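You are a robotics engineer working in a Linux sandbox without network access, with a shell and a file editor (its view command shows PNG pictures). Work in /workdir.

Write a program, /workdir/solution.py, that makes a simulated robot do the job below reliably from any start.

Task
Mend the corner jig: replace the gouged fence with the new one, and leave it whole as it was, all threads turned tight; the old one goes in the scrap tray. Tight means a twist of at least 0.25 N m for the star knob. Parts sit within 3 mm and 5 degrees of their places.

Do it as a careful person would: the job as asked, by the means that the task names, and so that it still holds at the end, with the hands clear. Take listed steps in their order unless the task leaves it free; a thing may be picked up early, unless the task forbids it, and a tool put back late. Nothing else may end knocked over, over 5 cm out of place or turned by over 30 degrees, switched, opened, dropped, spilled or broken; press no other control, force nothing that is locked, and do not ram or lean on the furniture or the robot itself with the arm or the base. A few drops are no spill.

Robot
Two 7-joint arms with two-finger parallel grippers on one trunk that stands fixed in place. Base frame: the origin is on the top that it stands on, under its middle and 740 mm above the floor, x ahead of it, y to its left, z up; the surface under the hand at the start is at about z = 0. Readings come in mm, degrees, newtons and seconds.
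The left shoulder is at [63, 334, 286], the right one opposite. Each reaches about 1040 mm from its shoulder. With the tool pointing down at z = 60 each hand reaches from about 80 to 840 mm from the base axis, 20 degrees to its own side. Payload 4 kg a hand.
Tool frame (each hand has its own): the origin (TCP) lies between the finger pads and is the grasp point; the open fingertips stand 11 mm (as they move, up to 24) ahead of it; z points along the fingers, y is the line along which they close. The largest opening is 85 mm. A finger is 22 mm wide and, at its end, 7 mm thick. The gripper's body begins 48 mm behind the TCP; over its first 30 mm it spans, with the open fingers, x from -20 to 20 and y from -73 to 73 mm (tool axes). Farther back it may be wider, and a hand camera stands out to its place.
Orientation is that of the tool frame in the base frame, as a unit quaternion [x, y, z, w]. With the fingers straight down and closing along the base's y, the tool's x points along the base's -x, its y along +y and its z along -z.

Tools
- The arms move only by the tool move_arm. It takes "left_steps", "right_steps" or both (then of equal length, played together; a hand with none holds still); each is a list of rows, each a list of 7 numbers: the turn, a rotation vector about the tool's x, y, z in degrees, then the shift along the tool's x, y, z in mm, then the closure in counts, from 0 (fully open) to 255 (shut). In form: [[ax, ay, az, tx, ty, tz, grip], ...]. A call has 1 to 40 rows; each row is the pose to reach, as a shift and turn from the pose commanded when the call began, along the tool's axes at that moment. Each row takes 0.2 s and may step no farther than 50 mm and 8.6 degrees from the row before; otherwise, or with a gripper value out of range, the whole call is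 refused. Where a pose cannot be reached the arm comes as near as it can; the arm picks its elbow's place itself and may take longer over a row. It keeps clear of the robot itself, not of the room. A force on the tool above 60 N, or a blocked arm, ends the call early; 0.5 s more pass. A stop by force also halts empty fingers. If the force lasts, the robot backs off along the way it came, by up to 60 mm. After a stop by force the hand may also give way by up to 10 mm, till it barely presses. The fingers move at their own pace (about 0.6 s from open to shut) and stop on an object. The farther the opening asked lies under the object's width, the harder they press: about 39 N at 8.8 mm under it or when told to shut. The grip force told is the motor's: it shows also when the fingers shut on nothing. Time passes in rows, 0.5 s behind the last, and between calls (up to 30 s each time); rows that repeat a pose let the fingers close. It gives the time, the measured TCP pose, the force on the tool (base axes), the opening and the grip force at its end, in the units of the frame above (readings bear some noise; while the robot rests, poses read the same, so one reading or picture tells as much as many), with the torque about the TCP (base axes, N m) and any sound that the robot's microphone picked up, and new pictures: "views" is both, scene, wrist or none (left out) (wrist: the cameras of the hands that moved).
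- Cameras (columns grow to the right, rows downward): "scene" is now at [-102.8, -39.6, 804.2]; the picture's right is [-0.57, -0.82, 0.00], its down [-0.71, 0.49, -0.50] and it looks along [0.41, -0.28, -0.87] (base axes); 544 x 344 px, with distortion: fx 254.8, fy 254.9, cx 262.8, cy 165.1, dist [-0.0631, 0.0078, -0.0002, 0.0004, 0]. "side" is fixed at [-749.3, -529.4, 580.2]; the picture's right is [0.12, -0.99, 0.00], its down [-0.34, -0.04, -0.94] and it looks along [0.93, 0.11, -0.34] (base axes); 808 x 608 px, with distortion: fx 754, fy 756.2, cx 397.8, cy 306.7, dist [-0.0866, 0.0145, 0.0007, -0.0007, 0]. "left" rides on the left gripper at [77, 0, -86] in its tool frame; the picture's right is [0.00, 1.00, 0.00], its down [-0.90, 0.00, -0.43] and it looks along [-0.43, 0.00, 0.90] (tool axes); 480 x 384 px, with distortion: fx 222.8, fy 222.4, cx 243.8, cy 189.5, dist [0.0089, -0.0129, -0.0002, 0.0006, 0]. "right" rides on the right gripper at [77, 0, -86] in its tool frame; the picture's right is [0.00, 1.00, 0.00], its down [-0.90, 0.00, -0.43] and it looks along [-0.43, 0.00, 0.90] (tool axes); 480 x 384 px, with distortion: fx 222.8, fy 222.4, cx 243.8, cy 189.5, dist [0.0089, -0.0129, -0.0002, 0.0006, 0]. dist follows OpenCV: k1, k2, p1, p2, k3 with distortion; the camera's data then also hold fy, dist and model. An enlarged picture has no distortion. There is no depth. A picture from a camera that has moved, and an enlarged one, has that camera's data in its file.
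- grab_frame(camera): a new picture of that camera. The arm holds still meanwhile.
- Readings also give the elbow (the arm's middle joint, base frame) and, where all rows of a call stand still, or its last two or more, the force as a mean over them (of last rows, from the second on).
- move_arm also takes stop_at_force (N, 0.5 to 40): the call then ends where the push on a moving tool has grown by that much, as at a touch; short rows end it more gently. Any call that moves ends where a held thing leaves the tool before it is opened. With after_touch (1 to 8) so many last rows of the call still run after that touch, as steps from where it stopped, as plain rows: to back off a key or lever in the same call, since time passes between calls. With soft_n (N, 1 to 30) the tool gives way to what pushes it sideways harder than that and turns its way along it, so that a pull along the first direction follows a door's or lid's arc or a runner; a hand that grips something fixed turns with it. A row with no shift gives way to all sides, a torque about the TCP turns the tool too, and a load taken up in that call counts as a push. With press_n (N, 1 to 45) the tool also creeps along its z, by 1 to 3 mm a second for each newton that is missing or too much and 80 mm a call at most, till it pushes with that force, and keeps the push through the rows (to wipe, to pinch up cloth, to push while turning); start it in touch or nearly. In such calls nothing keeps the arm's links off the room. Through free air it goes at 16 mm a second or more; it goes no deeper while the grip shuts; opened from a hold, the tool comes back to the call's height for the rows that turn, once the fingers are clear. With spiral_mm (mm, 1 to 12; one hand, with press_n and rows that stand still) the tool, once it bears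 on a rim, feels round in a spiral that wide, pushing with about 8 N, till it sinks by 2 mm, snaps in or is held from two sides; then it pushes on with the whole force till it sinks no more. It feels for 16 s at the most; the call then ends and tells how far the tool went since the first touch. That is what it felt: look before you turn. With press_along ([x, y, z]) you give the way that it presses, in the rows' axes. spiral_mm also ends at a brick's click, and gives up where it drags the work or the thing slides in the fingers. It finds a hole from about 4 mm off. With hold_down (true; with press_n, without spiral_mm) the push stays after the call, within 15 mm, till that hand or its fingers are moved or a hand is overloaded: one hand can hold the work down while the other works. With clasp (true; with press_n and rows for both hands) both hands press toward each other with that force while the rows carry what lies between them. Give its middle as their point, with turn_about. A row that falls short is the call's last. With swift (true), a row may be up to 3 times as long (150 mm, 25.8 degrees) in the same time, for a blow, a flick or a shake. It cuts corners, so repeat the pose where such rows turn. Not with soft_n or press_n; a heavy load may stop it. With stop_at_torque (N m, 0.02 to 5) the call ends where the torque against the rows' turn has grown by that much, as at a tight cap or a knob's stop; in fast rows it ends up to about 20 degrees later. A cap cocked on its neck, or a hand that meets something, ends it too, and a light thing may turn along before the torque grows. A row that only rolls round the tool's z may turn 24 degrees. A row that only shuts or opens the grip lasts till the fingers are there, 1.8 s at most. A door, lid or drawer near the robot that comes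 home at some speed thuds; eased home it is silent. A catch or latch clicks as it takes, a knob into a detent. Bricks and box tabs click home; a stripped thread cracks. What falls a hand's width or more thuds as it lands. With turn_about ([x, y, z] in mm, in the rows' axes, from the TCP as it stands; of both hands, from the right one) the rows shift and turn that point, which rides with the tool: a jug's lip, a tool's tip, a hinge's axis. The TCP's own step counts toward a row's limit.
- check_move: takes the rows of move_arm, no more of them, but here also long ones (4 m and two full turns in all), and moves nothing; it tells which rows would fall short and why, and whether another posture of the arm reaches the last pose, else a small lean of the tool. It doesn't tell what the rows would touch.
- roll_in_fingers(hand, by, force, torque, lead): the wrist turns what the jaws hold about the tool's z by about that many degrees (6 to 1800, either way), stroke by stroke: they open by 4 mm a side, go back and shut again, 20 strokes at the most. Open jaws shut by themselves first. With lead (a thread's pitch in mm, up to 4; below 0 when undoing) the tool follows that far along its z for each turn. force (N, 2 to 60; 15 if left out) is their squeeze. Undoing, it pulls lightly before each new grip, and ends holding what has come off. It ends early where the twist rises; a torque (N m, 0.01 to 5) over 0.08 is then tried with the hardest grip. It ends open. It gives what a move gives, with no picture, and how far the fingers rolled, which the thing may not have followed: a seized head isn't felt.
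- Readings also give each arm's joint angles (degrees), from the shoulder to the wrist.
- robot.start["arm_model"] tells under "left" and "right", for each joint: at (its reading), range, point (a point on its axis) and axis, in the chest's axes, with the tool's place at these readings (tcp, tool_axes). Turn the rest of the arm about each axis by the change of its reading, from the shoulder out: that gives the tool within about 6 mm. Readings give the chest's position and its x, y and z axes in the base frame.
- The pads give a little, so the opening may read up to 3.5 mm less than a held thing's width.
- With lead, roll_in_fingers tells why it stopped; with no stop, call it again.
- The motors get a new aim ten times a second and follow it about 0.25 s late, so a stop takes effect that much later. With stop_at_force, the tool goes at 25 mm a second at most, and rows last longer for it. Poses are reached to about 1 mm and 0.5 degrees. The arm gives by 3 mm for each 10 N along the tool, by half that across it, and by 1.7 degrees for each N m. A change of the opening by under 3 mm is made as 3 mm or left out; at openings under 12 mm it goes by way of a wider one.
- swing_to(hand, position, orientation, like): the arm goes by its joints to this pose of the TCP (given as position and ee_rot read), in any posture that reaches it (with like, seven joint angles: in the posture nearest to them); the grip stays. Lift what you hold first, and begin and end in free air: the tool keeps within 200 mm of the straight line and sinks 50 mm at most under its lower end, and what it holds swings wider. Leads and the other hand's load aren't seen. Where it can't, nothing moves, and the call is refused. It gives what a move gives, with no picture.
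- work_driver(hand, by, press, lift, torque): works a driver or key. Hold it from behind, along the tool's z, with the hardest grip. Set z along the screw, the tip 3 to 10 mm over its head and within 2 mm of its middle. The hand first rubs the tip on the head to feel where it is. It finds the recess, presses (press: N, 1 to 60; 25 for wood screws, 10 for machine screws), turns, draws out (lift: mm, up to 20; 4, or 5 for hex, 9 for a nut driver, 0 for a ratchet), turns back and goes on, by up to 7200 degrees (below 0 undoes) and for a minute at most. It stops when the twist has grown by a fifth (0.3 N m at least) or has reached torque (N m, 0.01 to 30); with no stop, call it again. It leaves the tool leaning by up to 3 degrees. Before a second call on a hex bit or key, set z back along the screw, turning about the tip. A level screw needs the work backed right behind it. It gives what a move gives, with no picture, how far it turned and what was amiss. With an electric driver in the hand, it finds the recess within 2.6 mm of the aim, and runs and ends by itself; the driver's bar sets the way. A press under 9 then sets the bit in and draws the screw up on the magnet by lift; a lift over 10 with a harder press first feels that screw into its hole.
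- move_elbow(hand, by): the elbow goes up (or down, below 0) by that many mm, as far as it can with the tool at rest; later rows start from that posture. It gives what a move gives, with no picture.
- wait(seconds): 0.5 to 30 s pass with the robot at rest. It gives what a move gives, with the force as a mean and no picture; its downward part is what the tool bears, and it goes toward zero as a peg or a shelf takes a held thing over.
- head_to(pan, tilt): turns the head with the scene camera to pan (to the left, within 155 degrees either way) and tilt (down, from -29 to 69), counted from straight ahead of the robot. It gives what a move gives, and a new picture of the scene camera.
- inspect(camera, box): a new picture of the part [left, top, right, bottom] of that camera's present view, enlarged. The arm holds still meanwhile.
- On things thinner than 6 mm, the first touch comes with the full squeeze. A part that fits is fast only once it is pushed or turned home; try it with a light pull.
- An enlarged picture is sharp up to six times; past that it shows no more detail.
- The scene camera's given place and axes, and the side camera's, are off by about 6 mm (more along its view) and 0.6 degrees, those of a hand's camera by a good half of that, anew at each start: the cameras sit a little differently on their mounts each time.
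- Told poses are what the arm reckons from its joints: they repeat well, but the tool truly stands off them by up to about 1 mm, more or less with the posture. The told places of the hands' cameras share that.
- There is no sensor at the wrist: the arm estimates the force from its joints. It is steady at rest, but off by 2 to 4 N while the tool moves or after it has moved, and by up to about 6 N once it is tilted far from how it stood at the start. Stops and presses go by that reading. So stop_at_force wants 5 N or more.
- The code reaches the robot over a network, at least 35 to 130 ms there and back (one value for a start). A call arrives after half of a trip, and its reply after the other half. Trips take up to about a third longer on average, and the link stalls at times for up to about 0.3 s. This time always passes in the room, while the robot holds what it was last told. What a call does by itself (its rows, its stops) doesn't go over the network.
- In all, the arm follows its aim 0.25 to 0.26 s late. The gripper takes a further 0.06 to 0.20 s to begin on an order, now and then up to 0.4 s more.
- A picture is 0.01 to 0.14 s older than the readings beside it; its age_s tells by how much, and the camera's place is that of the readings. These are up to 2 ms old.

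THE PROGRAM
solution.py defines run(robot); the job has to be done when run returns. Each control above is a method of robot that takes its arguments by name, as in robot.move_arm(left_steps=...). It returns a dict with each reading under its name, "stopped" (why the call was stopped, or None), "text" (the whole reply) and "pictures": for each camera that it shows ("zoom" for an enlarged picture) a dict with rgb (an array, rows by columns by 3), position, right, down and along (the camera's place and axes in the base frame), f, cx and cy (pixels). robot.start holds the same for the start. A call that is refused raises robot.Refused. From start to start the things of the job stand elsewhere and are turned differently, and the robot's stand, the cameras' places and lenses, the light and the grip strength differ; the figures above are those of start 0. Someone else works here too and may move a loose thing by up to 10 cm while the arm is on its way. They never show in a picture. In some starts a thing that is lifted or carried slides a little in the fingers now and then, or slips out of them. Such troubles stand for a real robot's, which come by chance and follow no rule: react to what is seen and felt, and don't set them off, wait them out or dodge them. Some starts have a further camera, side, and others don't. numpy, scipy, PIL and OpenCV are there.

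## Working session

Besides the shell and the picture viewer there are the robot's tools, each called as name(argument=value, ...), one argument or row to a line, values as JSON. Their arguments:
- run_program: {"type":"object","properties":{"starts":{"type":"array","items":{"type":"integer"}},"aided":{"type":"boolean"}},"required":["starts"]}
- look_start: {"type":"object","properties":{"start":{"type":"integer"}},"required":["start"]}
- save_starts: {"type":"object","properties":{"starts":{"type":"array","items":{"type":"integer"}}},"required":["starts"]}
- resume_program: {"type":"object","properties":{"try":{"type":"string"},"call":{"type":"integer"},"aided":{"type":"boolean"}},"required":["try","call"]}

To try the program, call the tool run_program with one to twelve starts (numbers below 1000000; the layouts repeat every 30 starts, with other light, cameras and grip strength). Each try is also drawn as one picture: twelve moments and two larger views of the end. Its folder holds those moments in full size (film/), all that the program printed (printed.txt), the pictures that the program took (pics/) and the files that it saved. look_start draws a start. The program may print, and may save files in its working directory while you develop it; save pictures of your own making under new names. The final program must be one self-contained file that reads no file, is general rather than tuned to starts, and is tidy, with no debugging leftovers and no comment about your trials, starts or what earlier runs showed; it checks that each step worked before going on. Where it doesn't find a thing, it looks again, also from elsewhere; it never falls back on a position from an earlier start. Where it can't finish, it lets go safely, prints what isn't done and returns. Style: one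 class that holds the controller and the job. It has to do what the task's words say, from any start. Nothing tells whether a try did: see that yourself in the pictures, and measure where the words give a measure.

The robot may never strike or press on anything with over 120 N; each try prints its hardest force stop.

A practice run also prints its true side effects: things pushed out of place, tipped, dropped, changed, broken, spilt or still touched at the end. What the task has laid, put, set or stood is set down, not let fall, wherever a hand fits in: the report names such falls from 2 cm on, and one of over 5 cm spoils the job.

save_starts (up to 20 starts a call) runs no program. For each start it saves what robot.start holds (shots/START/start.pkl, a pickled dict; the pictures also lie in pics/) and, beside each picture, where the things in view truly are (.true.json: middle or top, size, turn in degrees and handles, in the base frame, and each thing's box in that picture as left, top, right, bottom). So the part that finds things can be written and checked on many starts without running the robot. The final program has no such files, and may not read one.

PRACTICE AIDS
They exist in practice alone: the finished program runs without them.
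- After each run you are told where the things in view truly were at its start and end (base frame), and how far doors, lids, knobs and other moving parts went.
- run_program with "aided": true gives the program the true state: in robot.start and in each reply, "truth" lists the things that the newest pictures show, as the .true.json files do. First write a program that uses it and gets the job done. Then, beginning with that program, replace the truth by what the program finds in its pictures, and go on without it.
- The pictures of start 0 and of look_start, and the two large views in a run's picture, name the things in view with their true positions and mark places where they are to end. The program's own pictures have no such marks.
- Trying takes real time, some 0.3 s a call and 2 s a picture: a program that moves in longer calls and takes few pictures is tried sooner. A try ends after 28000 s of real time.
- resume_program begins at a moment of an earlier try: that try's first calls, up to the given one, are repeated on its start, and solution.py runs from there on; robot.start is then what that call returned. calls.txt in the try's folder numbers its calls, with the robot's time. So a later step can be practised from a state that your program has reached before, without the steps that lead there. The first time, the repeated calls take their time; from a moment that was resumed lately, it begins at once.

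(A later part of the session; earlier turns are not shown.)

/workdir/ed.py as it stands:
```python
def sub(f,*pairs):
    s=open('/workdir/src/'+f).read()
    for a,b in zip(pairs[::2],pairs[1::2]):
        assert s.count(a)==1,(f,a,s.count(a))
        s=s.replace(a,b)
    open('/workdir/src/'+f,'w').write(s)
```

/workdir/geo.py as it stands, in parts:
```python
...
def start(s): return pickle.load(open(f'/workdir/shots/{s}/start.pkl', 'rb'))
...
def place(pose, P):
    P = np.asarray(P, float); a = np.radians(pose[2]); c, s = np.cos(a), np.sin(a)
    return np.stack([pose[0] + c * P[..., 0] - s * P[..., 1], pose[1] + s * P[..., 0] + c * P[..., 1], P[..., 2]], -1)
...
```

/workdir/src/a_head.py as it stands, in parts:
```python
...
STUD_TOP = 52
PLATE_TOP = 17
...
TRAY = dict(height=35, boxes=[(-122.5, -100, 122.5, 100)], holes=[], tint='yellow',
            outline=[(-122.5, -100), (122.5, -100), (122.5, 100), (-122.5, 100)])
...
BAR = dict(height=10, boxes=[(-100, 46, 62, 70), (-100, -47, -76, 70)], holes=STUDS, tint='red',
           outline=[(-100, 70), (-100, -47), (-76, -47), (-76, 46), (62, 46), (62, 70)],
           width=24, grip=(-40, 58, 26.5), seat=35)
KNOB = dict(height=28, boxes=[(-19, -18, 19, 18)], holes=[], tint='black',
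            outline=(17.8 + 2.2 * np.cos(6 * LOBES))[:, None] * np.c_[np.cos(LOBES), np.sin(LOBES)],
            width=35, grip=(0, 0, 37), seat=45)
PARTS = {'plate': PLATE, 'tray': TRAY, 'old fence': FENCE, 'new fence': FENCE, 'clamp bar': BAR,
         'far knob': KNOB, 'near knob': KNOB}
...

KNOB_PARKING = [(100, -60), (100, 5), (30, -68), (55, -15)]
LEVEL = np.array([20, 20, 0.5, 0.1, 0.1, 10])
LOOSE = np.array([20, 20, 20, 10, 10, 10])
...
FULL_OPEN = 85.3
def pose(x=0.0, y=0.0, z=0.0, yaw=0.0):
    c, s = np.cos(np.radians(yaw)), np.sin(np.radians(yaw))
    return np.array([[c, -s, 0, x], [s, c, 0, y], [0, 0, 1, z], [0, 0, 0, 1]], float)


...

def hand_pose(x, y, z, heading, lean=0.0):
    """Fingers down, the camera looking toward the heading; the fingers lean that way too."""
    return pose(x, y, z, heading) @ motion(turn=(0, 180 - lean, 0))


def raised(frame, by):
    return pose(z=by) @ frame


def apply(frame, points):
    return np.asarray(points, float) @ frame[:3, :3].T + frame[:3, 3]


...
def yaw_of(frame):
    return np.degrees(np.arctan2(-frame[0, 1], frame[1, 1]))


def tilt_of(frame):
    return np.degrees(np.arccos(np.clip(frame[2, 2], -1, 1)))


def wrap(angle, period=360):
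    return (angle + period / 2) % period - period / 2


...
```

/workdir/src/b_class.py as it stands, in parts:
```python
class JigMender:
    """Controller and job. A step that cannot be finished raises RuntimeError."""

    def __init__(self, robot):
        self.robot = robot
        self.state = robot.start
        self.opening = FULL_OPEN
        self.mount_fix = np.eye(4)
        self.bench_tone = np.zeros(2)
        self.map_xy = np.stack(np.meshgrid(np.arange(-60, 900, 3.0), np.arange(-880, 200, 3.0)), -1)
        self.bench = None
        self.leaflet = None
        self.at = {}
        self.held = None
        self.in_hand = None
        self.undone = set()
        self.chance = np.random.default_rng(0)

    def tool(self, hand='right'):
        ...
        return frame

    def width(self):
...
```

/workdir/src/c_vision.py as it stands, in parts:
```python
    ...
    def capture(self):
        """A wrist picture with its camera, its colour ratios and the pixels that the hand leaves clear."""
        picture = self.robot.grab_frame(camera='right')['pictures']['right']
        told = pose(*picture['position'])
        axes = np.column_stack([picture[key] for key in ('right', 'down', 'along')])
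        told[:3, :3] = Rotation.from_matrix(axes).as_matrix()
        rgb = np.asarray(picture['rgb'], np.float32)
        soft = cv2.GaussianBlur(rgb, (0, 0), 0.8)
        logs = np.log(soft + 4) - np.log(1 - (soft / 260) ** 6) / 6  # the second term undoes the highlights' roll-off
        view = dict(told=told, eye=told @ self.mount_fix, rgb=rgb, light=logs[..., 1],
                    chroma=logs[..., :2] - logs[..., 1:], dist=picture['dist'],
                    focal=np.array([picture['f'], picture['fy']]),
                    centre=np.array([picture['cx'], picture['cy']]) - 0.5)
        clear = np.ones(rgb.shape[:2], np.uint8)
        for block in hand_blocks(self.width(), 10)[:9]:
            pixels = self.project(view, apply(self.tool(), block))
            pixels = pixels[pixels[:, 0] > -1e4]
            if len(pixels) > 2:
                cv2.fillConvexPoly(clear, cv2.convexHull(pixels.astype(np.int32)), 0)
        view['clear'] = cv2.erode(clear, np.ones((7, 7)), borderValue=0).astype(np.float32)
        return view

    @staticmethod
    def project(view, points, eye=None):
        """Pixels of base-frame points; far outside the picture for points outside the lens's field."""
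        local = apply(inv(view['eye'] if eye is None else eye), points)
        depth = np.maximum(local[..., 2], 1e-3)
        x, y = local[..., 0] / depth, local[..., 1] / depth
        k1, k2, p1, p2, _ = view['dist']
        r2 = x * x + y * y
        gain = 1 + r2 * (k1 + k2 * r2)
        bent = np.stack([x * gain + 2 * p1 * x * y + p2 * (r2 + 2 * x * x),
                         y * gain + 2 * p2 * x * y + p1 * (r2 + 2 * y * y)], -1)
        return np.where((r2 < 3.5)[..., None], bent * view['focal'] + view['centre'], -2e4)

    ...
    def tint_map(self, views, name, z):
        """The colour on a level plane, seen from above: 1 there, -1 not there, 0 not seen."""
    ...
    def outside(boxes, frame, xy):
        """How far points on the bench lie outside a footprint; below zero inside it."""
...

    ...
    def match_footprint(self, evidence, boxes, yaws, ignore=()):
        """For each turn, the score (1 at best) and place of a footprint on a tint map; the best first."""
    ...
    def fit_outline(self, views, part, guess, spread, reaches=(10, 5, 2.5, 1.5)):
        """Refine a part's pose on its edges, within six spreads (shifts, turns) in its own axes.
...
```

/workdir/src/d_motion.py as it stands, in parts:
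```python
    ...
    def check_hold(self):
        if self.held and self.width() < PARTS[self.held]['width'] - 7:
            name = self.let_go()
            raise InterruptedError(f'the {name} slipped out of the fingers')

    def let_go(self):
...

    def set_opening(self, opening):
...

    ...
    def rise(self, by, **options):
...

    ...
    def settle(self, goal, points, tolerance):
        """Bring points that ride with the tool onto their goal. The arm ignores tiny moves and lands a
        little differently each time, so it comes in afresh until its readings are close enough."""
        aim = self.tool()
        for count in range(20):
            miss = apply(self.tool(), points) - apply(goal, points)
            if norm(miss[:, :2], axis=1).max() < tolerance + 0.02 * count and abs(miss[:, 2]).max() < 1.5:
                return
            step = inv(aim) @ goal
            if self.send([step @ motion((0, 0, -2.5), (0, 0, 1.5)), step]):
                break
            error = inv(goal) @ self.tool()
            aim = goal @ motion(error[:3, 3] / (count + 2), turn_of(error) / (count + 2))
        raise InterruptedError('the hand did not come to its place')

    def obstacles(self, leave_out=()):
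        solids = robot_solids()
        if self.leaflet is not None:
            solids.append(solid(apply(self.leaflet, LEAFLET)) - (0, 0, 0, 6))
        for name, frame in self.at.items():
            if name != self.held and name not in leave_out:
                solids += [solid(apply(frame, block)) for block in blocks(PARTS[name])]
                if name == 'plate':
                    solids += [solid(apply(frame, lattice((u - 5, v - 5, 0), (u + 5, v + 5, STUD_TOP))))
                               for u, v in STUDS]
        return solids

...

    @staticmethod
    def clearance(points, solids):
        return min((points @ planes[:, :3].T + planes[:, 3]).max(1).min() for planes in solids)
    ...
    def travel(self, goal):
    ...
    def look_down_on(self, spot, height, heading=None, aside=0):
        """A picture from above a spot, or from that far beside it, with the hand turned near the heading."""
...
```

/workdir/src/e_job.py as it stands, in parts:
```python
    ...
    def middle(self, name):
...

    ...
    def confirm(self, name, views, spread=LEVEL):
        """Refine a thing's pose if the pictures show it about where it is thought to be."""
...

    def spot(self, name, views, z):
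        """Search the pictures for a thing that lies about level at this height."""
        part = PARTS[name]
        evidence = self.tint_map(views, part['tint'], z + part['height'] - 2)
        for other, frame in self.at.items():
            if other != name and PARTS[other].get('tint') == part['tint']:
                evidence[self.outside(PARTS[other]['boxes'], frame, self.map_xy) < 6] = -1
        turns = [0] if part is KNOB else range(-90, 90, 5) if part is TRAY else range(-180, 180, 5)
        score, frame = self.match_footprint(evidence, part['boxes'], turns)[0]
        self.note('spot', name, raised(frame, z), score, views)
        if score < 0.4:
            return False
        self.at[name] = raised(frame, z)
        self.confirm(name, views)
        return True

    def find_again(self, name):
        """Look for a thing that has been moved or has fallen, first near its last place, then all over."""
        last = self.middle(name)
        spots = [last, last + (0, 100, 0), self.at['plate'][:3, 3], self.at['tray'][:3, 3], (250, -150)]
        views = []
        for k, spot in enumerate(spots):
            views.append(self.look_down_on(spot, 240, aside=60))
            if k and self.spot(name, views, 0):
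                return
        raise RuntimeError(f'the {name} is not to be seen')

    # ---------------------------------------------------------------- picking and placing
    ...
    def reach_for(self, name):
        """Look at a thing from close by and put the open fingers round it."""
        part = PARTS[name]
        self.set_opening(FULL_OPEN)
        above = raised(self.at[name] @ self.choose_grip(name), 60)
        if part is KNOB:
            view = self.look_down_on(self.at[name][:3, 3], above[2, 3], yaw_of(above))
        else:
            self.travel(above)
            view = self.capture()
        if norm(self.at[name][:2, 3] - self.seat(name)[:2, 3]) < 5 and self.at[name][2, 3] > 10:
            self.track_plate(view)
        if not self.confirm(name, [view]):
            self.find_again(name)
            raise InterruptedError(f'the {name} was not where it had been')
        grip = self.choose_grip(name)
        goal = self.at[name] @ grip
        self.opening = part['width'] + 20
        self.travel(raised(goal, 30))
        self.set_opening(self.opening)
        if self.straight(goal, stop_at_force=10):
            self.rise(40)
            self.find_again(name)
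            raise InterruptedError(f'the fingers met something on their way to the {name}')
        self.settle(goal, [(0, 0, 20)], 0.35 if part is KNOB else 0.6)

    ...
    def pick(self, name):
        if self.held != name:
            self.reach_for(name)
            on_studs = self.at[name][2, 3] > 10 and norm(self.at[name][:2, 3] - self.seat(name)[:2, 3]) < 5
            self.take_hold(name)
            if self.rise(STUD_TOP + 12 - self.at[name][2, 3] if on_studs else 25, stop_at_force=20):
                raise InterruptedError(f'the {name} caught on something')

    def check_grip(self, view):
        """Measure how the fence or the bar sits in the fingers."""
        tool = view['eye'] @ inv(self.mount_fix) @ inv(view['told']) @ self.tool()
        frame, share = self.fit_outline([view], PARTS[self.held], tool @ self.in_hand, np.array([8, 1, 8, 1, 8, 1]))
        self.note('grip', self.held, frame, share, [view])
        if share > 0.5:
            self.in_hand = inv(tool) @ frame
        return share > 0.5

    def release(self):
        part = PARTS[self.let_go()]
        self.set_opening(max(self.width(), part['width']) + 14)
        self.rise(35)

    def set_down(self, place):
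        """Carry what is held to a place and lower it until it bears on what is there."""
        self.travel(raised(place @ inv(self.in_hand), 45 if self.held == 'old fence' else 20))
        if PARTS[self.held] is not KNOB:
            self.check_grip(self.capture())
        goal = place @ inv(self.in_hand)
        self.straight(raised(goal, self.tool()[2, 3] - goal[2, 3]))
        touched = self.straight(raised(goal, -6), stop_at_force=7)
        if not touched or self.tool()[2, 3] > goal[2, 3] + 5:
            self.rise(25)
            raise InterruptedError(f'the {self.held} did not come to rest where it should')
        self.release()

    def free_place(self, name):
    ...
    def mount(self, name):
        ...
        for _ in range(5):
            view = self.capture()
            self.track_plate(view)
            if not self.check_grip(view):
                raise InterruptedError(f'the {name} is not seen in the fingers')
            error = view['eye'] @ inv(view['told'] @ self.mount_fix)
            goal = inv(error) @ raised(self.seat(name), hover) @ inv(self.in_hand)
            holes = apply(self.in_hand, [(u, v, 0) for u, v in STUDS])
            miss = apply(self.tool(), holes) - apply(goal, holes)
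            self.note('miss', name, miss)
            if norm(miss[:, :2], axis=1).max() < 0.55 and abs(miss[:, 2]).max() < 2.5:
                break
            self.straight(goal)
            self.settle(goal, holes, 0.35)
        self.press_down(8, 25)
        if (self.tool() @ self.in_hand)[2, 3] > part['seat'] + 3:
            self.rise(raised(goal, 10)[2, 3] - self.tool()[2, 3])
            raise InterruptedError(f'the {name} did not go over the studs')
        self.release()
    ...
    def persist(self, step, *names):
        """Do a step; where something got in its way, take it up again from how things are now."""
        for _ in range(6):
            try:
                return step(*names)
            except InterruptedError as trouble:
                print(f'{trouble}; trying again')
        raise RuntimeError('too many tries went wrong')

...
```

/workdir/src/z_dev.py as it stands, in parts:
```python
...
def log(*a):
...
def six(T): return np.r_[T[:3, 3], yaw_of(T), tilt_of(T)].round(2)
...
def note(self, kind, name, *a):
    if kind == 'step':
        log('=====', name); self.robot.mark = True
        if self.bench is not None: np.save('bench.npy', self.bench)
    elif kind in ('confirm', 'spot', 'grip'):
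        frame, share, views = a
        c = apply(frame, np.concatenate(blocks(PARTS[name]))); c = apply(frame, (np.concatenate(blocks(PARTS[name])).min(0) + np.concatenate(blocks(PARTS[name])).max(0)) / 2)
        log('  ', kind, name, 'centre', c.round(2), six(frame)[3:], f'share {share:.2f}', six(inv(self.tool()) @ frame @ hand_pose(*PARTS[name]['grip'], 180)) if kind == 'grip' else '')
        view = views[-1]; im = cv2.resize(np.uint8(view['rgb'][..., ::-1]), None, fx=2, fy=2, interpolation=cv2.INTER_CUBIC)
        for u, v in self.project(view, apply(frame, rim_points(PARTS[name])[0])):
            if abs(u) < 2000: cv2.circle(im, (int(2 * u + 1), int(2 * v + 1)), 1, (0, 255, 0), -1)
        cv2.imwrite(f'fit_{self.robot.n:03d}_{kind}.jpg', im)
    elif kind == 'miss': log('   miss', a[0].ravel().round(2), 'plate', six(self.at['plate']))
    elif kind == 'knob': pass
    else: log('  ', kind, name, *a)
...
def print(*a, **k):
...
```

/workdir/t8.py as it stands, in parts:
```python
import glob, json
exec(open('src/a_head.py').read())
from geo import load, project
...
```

```bash
cd /workdir && sed -n '/take off the near knob/,$p' runs/012_start1/log.txt | cut -c1-215 | grep -v grab_frame
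```

```text
===== take off the near knob
#42 t249 move 1x [0. 0. 0. 0. 0. 0. 0.]  -> [ 389.5 -499.7   92.9] h14.9 l0.3 F [-1.7, -1.2, -0.5] w 85.2 J [  9  52 119 -97] 
#43 t253 move 20x [   0.     0.6 -136.5   73.1   75.6  -29.4    0. ]  -> [ 299.1 -445.8  123.2] h151.6 l0.4 F [-1.0, 0.1, 0.5] w 85.2 J [ -8  21 135   7] 
#44 t256 move 13x [  0.4   0.1 -88.5 -67.9  -0.4 -19.    0. ]  -> [ 240.4 -413.3  141.8] h-119.7 l0.0 F [0.5, 0.8, 1.8] w 85.2 J [-18   7 142  86] 
   confirm near knob centre [ 277.88 -346.68   59.02] [-44.71   0.  ] share 0.77 
#46 t259 move 7x [-0.  -0.  45.  76.4 -0.5 29.8 91. ]  -> [ 277.7 -346.3  111.6] h-164.8 l0.4 F [0.4, -3.1, 1.2] w 55.2 J [  0   5 142  22] 
#47 t260 move 1x [ 0.  0.  0.  0.  0.  0. 91.]  -> [ 277.6 -346.6  111.9] h-164.7 l0.2 F [0.4, -3.2, 1.3] w 55.2 J [  0   5 142  22] 
#48 t262 move 2x [-0.   0.2  0.   0.4  0.2 29.9 91. ] {'stop_at_force': 10} -> [ 277.7 -346.7   81.9] h-164.7 l0.2 F [-0.4, -2.6, 3.3] w 55.2 J [ -4   1 145  20] 
#49 t326 roll   {'by': -1500, 'lead': -1.0, 'force': 30} -> [ 276.8 -349.5   83.9] h85.1 l0.2 F [-1.5, -1.1, 0.7] w 51.2 J [ -55 -104  144  175]  fingers rolled=-790.0 strokes=5
      TRUTH clamp bar [(355.0, -368.0, 40.0, -44.0, 0)]
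      TRUTH star knob [(390.0, -501.0, 31.0, 135.0, 0), (277.0, -349.0, 61.0, 25.0, 0)]
      TRUTH gouged fence [(357.0, -382.0, 26.0, -44.0, 0)]
      TRUTH jig plate [(361.0, -389.0, 26.0, -44.0, 0)]
#50 t397 roll   {'by': -1500, 'lead': -1.0, 'force': 30} -> [ 276.7 -349.2   86.5] h85.2 l0.8 F [0.6, -0.4, -1.7] w 51.2 J [ -55 -106  144  175]  fingers rolled=-720.0 strokes=5
      TRUTH star knob [(391.0, -501.0, 31.0, 135.0, 0), (277.0, -350.0, 64.0, 25.0, 0)]
#51 t451 roll   {'by': -1500, 'lead': -1.0, 'force': 30} -> [ 276.6 -349.1   94.1] h85.2 l0.7 F [-0.7, -0.4, -0.5] w 34.8 J [ -55 -108  143  175] it has come off its thread and is still held fingers rolled=-540.0 st
      TRUTH star knob [(391.0, -501.0, 31.0, 135.0, 0), (277.0, -350.0, 71.0, -155.0, 1)]
#52 t451 move 1x [ -0.   -0.    0.   -0.1  -0.1 -12.  255. ]  -> [ 276.4 -349.3  105.9] h85.2 l0.6 F [-0.4, 0.2, -1.3] w 34.8 J [ -55 -111  142  175] 
      TRUTH star knob [(391.0, -501.0, 31.0, 135.0, 0), (277.0, -350.0, 83.0, -155.0, 1)]
#53 t454 move 7x [  0.    0.  120.9   0.    0.    0.  255. ]  -> [ 276.9 -349.3  106.4] h-35.6 l0.6 F [0.9, -2.1, 0.3] w 34.8 J [-51 -55 142 114] 
      TRUTH star knob [(391.0, -501.0, 31.0, 135.0, 0), (277.0, -350.0, 83.0, 84.0, 1)]
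#54 t458 move 20x [  0.7  -0.7 131.5 -98.1  14.2   0.7 255. ]  -> [ 364.8 -394.7  105.2] h-167.0 l0.2 F [-2.5, -0.9, 0.7] w 34.8 J [-23 -13 127  16] 
      TRUTH star knob [(391.0, -501.0, 31.0, 135.0, 0), (365.0, -395.0, 82.0, -47.0, 1)]
#55 t462 move 19x [ -0.2   0.2 117.7  56.   73.7  30.9 255. ]  -> [ 435.3 -454.4   73.7] h75.3 l0.4 F [-0.3, -2.9, -0.2] w 34.8 J [ -5  19 115 -70] 
      TRUTH star knob [(391.0, -501.0, 31.0, 135.0, 0), (435.0, -455.0, 50.0, -165.0, 0)]
#56 t463 move 1x [  0.1  -0.3   0.1  -0.7  -0.4  -0.  255. ]  -> [ 436.3 -453.7   73.9] h75.3 l0.4 F [0.0, -3.0, -0.3] w 34.8 J [ -5  19 115 -70] 
      TRUTH star knob [(391.0, -501.0, 31.0, 135.0, 0), (436.0, -455.0, 51.0, -165.0, 0)]
#57 t465 move 2x [  0.1  -0.3   0.1   0.1   0.4  25.9 255. ] {'stop_at_force': 7} -> [ 436.2 -453.3   54.2] h74.8 l0.2 F [-1.5, -2.4, 2.5] w 34.8 J [ -6  17 116 -69] stopped in row 2 (right hand): the force on the t
      TRUTH star knob [(391.0, -501.0, 31.0, 135.0, 0), (436.0, -454.0, 31.0, -165.0, 1)]
#58 t466 move 1x [  0.   0.   0.   0.   0.   0. 109.]  -> [ 436.2 -453.3   54.1] h74.8 l0.2 F [-1.2, -2.3, 1.9] w 48.4 J [ -6  17 116 -69] 
      TRUTH star knob [(391.0, -501.0, 31.0, 135.0, 0), (436.0, -454.0, 31.0, -165.0, 0)]
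#59 t467 move 2x [  0.    0.    0.   -0.   -0.1 -35.  109. ]  -> [ 435.8 -453.9   89. ] h74.9 l0.5 F [-2.0, -0.6, 0.4] w 48.4 J [ -5  19 114 -70] 
===== take off the clamp bar
#60 t468 move 1x [0. 0. 0. 0. 0. 0. 0.]  -> [ 435.8 -453.9   88.8] h74.9 l0.5 F [-1.6, -1.0, 0.1] w 85.2 J [ -5  19 114 -70] 
#61 t470 move 9x [  -0.4    0.4  -60.3 -115.7   95.4  -31.8    0. ]  -> [ 373.7 -317.1  121.8] h135.5 l0.4 F [0.7, -0.6, 0.1] w 85.2 J [  6   5 126 -45] 
   confirm clamp bar centre [ 355.53 -367.27   40.01] [-44.     0.02] share 0.93 
#63 t472 move 2x [  0.1  -0.4  -0.5   0.6   2.2  30.3 123. ]  -> [ 372.3 -319.6   91.5] h135.8 l0.3 F [-0.1, -0.6, 2.7] w 44.4 J [  4   4 129 -42] 
#64 t473 move 1x [  0.   0.   0.   0.   0.   0. 123.]  -> [ 372.4 -319.6   91.8] h135.8 l0.3 F [-0.1, -0.5, 2.8] w 44.4 J [  4   4 129 -42] 
#65 t474 move 2x [ -0.2   0.2  -0.2   0.1  -0.4  30.3 123. ] {'stop_at_force': 10} -> [ 372.3 -319.    60.3] h136.0 l0.3 F [0.4, 0.0, 1.1] w 44.4 J [  4   3 130 -41] 
#66 t476 move 1x [  0.   0.   0.   0.   0.   0. 255.]  -> [ 372.3 -318.9   60.5] h135.8 l0.3 F [0.9, -0.9, 1.4] w 24.0 J [  4   3 130 -42] 
#67 t477 move 2x [  0.   -0.    0.   -0.1  -0.  -29.  255. ] {'stop_at_force': 20} -> [ 372.6 -319.    80.7] h135.8 l0.3 F [-1.0, -2.0, -1.9] w 0.0 J [  4   4 129 -42] stopped in row 2 (right hand): the held thing l
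!!!!! the clamp bar slipped out of the fingers; trying again
#68 t479 move 1x [0. 0. 0. 0. 0. 0. 0.]  -> [ 372.8 -319.    80.8] h135.8 l0.3 F [-1.2, -2.3, -2.1] w 85.2 J [  4   4 129 -42] 
#69 t480 move 3x [ -0.    0.3  -0.2   0.2  -0.1 -60.9   0. ]  -> [ 372.7 -319.1  142.5] h135.8 l0.2 F [-0.3, -0.9, -0.2] w 85.2 J [  6   5 125 -43] 
   confirm clamp bar centre [ 356.07 -368.5    59.96] [-42.68   0.18] share 0.36 
#71 t482 move 5x [ -0.2   0.1   0.  -15.   25.8 -97.6   0. ]  -> [ 343.6 -327.8  239.3] h135.8 l0.5 F [1.2, -0.8, -1.3] w 85.2 J [  6   5 119 -45] 
#73 t484 move 5x [  0.2  -0.4   0.  -69.7 -72.1  -1.5   0. ]  -> [ 344.  -226.4  240.5] h135.8 l0.3 F [1.1, -2.4, -0.7] w 85.2 J [ 16  -4 115 -64] 
   spot clamp bar centre [ 351.7  -360.43    5.  ] [-45.   0.] share 0.73 
   confirm clamp bar centre [ 354.62 -359.21    5.02] [-44.07   0.  ] share 0.39 
!!!!! the clamp bar was not where it had been; trying again
#75 t485 move 1x [0. 0. 0. 0. 0. 0. 0.]  -> [ 343.9 -227.   240.4] h135.8 l0.2 F [1.3, -2.4, -0.8] w 85.2 J [ 16  -4 116 -64] 
!!!!! Stopped: the fingers cannot get at the clamp bar. Not done: take off the clamp bar, scrap the gouged fence, fit the new fence, put back the clamp bar, tighten the near knob, tighten the far knob.
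#76 t486 move 3x [ -0.    0.    0.   -0.2   0.1 -60.    0. ]  -> [ 343.6 -227.4  300.4] h135.8 l0.2 F [0.4, -2.1, -2.0] w 85.2 J [ 16  -3 107 -64] 
mount [2.43 0.38 4.75] [-0.16 -0.33 -0.03]
```

```bash
cd /workdir
python3 - <<'E'
from ed import sub
sub('a_head.py',"LEVEL = np.array([20, 20, 0.5, 0.1, 0.1, 10])","LEVEL = np.array([20, 20, 0.01, 0.005, 0.005, 10])",
"def hand_pose(","""def camera_pose(picture):
    frame = pose(*picture['position'])
    axes = np.column_stack([picture[key] for key in ('right', 'down', 'along')])
    frame[:3, :3] = Rotation.from_matrix(axes).as_matrix()
    return frame


def hand_pose(""",
"def wrap(","""def levelled(frame, z):
    return pose(frame[0, 3], frame[1, 3], z, yaw_of(frame))


def wrap(""")
sub('b_class.py',"        self.mount_fix = np.eye(4)\n","        self.camera_mount = inv(self.tool()) @ camera_pose(robot.start['pictures']['right'])\n        self.mount_fix = np.eye(4)\n")
sub('c_vision.py',"""        told = pose(*picture['position'])
        axes = np.column_stack([picture[key] for key in ('right', 'down', 'along')])
        told[:3, :3] = Rotation.from_matrix(axes).as_matrix()
""","""        told = camera_pose(picture)
""",
"    def project(view","    def project(view",
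"""    @staticmethod
    def project(""","""    def tool_in(self, view):
        \"\"\"The tool's pose as the picture has it.\"\"\"
        return view['eye'] @ inv(self.camera_mount @ self.mount_fix)

    @staticmethod
    def project(""")
sub('d_motion.py',"(0, 0, 1.5)), step]):","(0, 0, 1.5)), step, step, step]):")
sub('e_job.py',
"        tool = view['eye'] @ inv(self.mount_fix) @ inv(view['told']) @ self.tool()\n","        tool = self.tool_in(view)\n",
"""            miss = apply(self.tool(), holes) - apply(goal, holes)
            self.note('miss', name, miss)
""","""            miss = apply(view['told'] @ inv(self.camera_mount), holes) - apply(goal, holes)
            self.note('miss', name, miss, view)
""",
"""    def spot(self, name, views, z):
        \"\"\"Search the pictures for a thing that lies about level at this height.\"\"\"
        part = PARTS[name]
        evidence = self.tint_map(views, part['tint'], z + part['height'] - 2)
        for other, frame in self.at.items():
            if other != name and PARTS[other].get('tint') == part['tint']:
                evidence[self.outside(PARTS[other]['boxes'], frame, self.map_xy) < 6] = -1
        turns = [0] if part is KNOB else range(-90, 90, 5) if part is TRAY else range(-180, 180, 5)
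        score, frame = self.match_footprint(evidence, part['boxes'], turns)[0]
        self.note('spot', name, raised(frame, z), score, views)
        if score < 0.4:
            return False
        self.at[name] = raised(frame, z)
        self.confirm(name, views)
        return True
""","""    def guess(self, name, views, z):
        \"\"\"The score and pose of the best match for a thing that lies about level at this height.\"\"\"
        part = PARTS[name]
        evidence = self.tint_map(views, part['tint'], z + part['height'] - 2)
        for other, frame in self.at.items():
            if other != name and PARTS[other].get('tint') == part['tint'] and abs(frame[2, 3] - z) < 60:
                evidence[self.outside(PARTS[other]['boxes'], frame, self.map_xy) < 3] = -1
        turns = [0] if part is KNOB else range(-90, 90, 5) if part is TRAY else range(-180, 180, 5)
        score, frame = self.match_footprint(evidence, part['boxes'], turns)[0]
        self.note('spot', name, raised(frame, z), score, views)
        return score, raised(frame, z)

    def spot(self, name, views, z):
        score, frame = self.guess(name, views, z)
        if score > 0.4:
            self.at[name] = frame
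            self.confirm(name, views)
        return score > 0.4

    def spot_fallen(self, name, views):
        \"\"\"Search the pictures for a thing that may lie on the bench, on something else or aslant.\"\"\"
        part = PARTS[name]
        fits = [self.fit_outline(views, part, frame @ pose(yaw=turn), LOOSE, (15, 10, 6, 4, 2.5, 1.5))
                for score, frame in (self.guess(name, views, z) for z in (0, 17, 35, 52)) if score > 0.2
                for turn in ((0, 20, 40) if part is KNOB else (0,))]
        frame, share = max(fits, key=lambda fit: fit[1], default=(None, 0))
        if share < 0.55:
            return False
        self.note('confirm', name, frame, share, views)
        self.at[name] = frame
        height = min((0, 4, PLATE_TOP, BAR['seat']), key=lambda z: abs(z - frame[2, 3]))
        if tilt_of(frame) < (10 if part is KNOB else 2) and abs(height - frame[2, 3]) < 3:
            self.at[name] = levelled(frame, height)
        return True
""",
"""        last = self.middle(name)
        spots = [last, last + (0, 100, 0), self.at['plate'][:3, 3], self.at['tray'][:3, 3], (250, -150)]
        views = []
        for k, spot in enumerate(spots):
            views.append(self.look_down_on(spot, 240, aside=60))
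            if k and self.spot(name, views, 0):
                return
        raise RuntimeError(f'the {name} is not to be seen')
""","""        self.set_opening(FULL_OPEN)
        last = self.middle(name)
        del self.at[name]
        self.rise(max(0, 130 - self.tool()[2, 3]))
        for spot in (last, self.at['plate'][:3, 3], (250, -150), (550, -600)):
            views = [self.look_down_on(spot, 210, yaw_of(self.tool()) + turn, aside=70) for turn in (0, 90, -180)]
            if self.spot_fallen(name, views):
                return
        raise RuntimeError(f'the {name} is not to be seen')
""",
"""    def release(self):
        part = PARTS[self.let_go()]
        self.set_opening(max(self.width(), part['width']) + 14)
        self.rise(35)
""","""    def release(self, z):
        name = self.let_go()
        self.at[name] = levelled(self.at[name], z)
        self.set_opening(max(self.width(), PARTS[name]['width']) + 14)
        self.rise(max(35, 72 - self.tool()[2, 3]))
""",
"""            raise InterruptedError(f'the {self.held} did not come to rest where it should')
        self.release()
""","""            raise InterruptedError(f'the {self.held} did not come to rest where it should')
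        self.release(place[2, 3])
""",
"        self.release()\n        if not self.is_seated","        self.release(part['seat'])\n        if not self.is_seated",
"raised(place @ inv(self.in_hand), 45 if self.held == 'old fence' else 20)","raised(place @ inv(self.in_hand), CARRY_HEIGHT - place[2, 3])",
"self.rise(STUD_TOP + 12 - self.at[name][2, 3] if on_studs else 25, stop_at_force=20)","self.rise(max((STUD_TOP + 10 if on_studs else CARRY_HEIGHT) - self.at[name][2, 3], 15), stop_at_force=14)",
"""        for _ in range(6):
            try:
                return step(*names)
""","""        for _ in range(6):
            try:
                if self.lost:
                    self.find_again(self.lost)
                return step(*names)
""",
"""            if self.spot_fallen(name, views):
                return
""","""            if self.spot_fallen(name, views):
                self.lost = None
                return
""",
"        del self.at[name]\n","",
"""            self.find_again(name)
            raise InterruptedError(f'the {name} was not where it had been')""","""            self.lose(name, 'was not where it had been')""",
"""            self.rise(40)
            self.find_again(name)
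            raise InterruptedError(f'the fingers met something on their way to the {name}')""","""            self.lose(name, 'could not be reached, the fingers met something')""",
"""            self.rise(40)
            self.find_again(name)
            raise InterruptedError(f'the fingers missed the {name}')""","""            self.lose(name, 'was missed by the fingers')""",
"""        self.set_opening(FULL_OPEN)
        last = self.middle(name)
        self.rise(max(0, 130 - self.tool()[2, 3]))
""","""        last = self.middle(name)
        self.rise(max(0, 150 - self.tool()[2, 3]))
        self.set_opening(FULL_OPEN)
""",
"    def find_again(self, name):","""    def lose(self, name, how):
        self.lost = name
        raise InterruptedError(f'the {name} {how}')

    def find_again(self, name):""")
sub('d_motion.py',"""            name = self.let_go()
            raise InterruptedError(f'the {name} slipped out of the fingers')
""","""            self.lose(self.let_go(), 'slipped out of the fingers')
""","if name != self.held and name not in leave_out:","if name not in (self.held, self.lost, *leave_out):")
sub('b_class.py',"        self.undone = set()\n","        self.lost = None\n        self.undone = set()\n")
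sub('a_head.py',"KNOB_PARKING =","CARRY_HEIGHT = 44\nKNOB_PARKING =")
sub('z_dev.py',"'plate', six(self.at['plate']))","'plate', six(self.at['plate']), 'creep', ((a[1]['told'] @ inv(self.camera_mount))[:3, 3] - self.tool()[:3, 3]).round(2))")
E
./build.sh
cat > summ.py <<'E'
import sys,glob,re
import numpy as np
for d in sorted(glob.glob(f'runs/{sys.argv[1]}_start*'),key=lambda d:int(d.split('start')[1])):
    L=open(d+'/log.txt').read().split('\n'); n=0; out=[]
    for l in L:
        m=re.match(r'#(\d+)',l)
        if m: n=int(m.group(1))
        if l.startswith('!!!!!'): out.append(f'[{n}] '+l[6:150].replace('; trying again',''))
    print(d[5:], '|', ' | '.join(out))
E
```

```text
1089 solution.py
```

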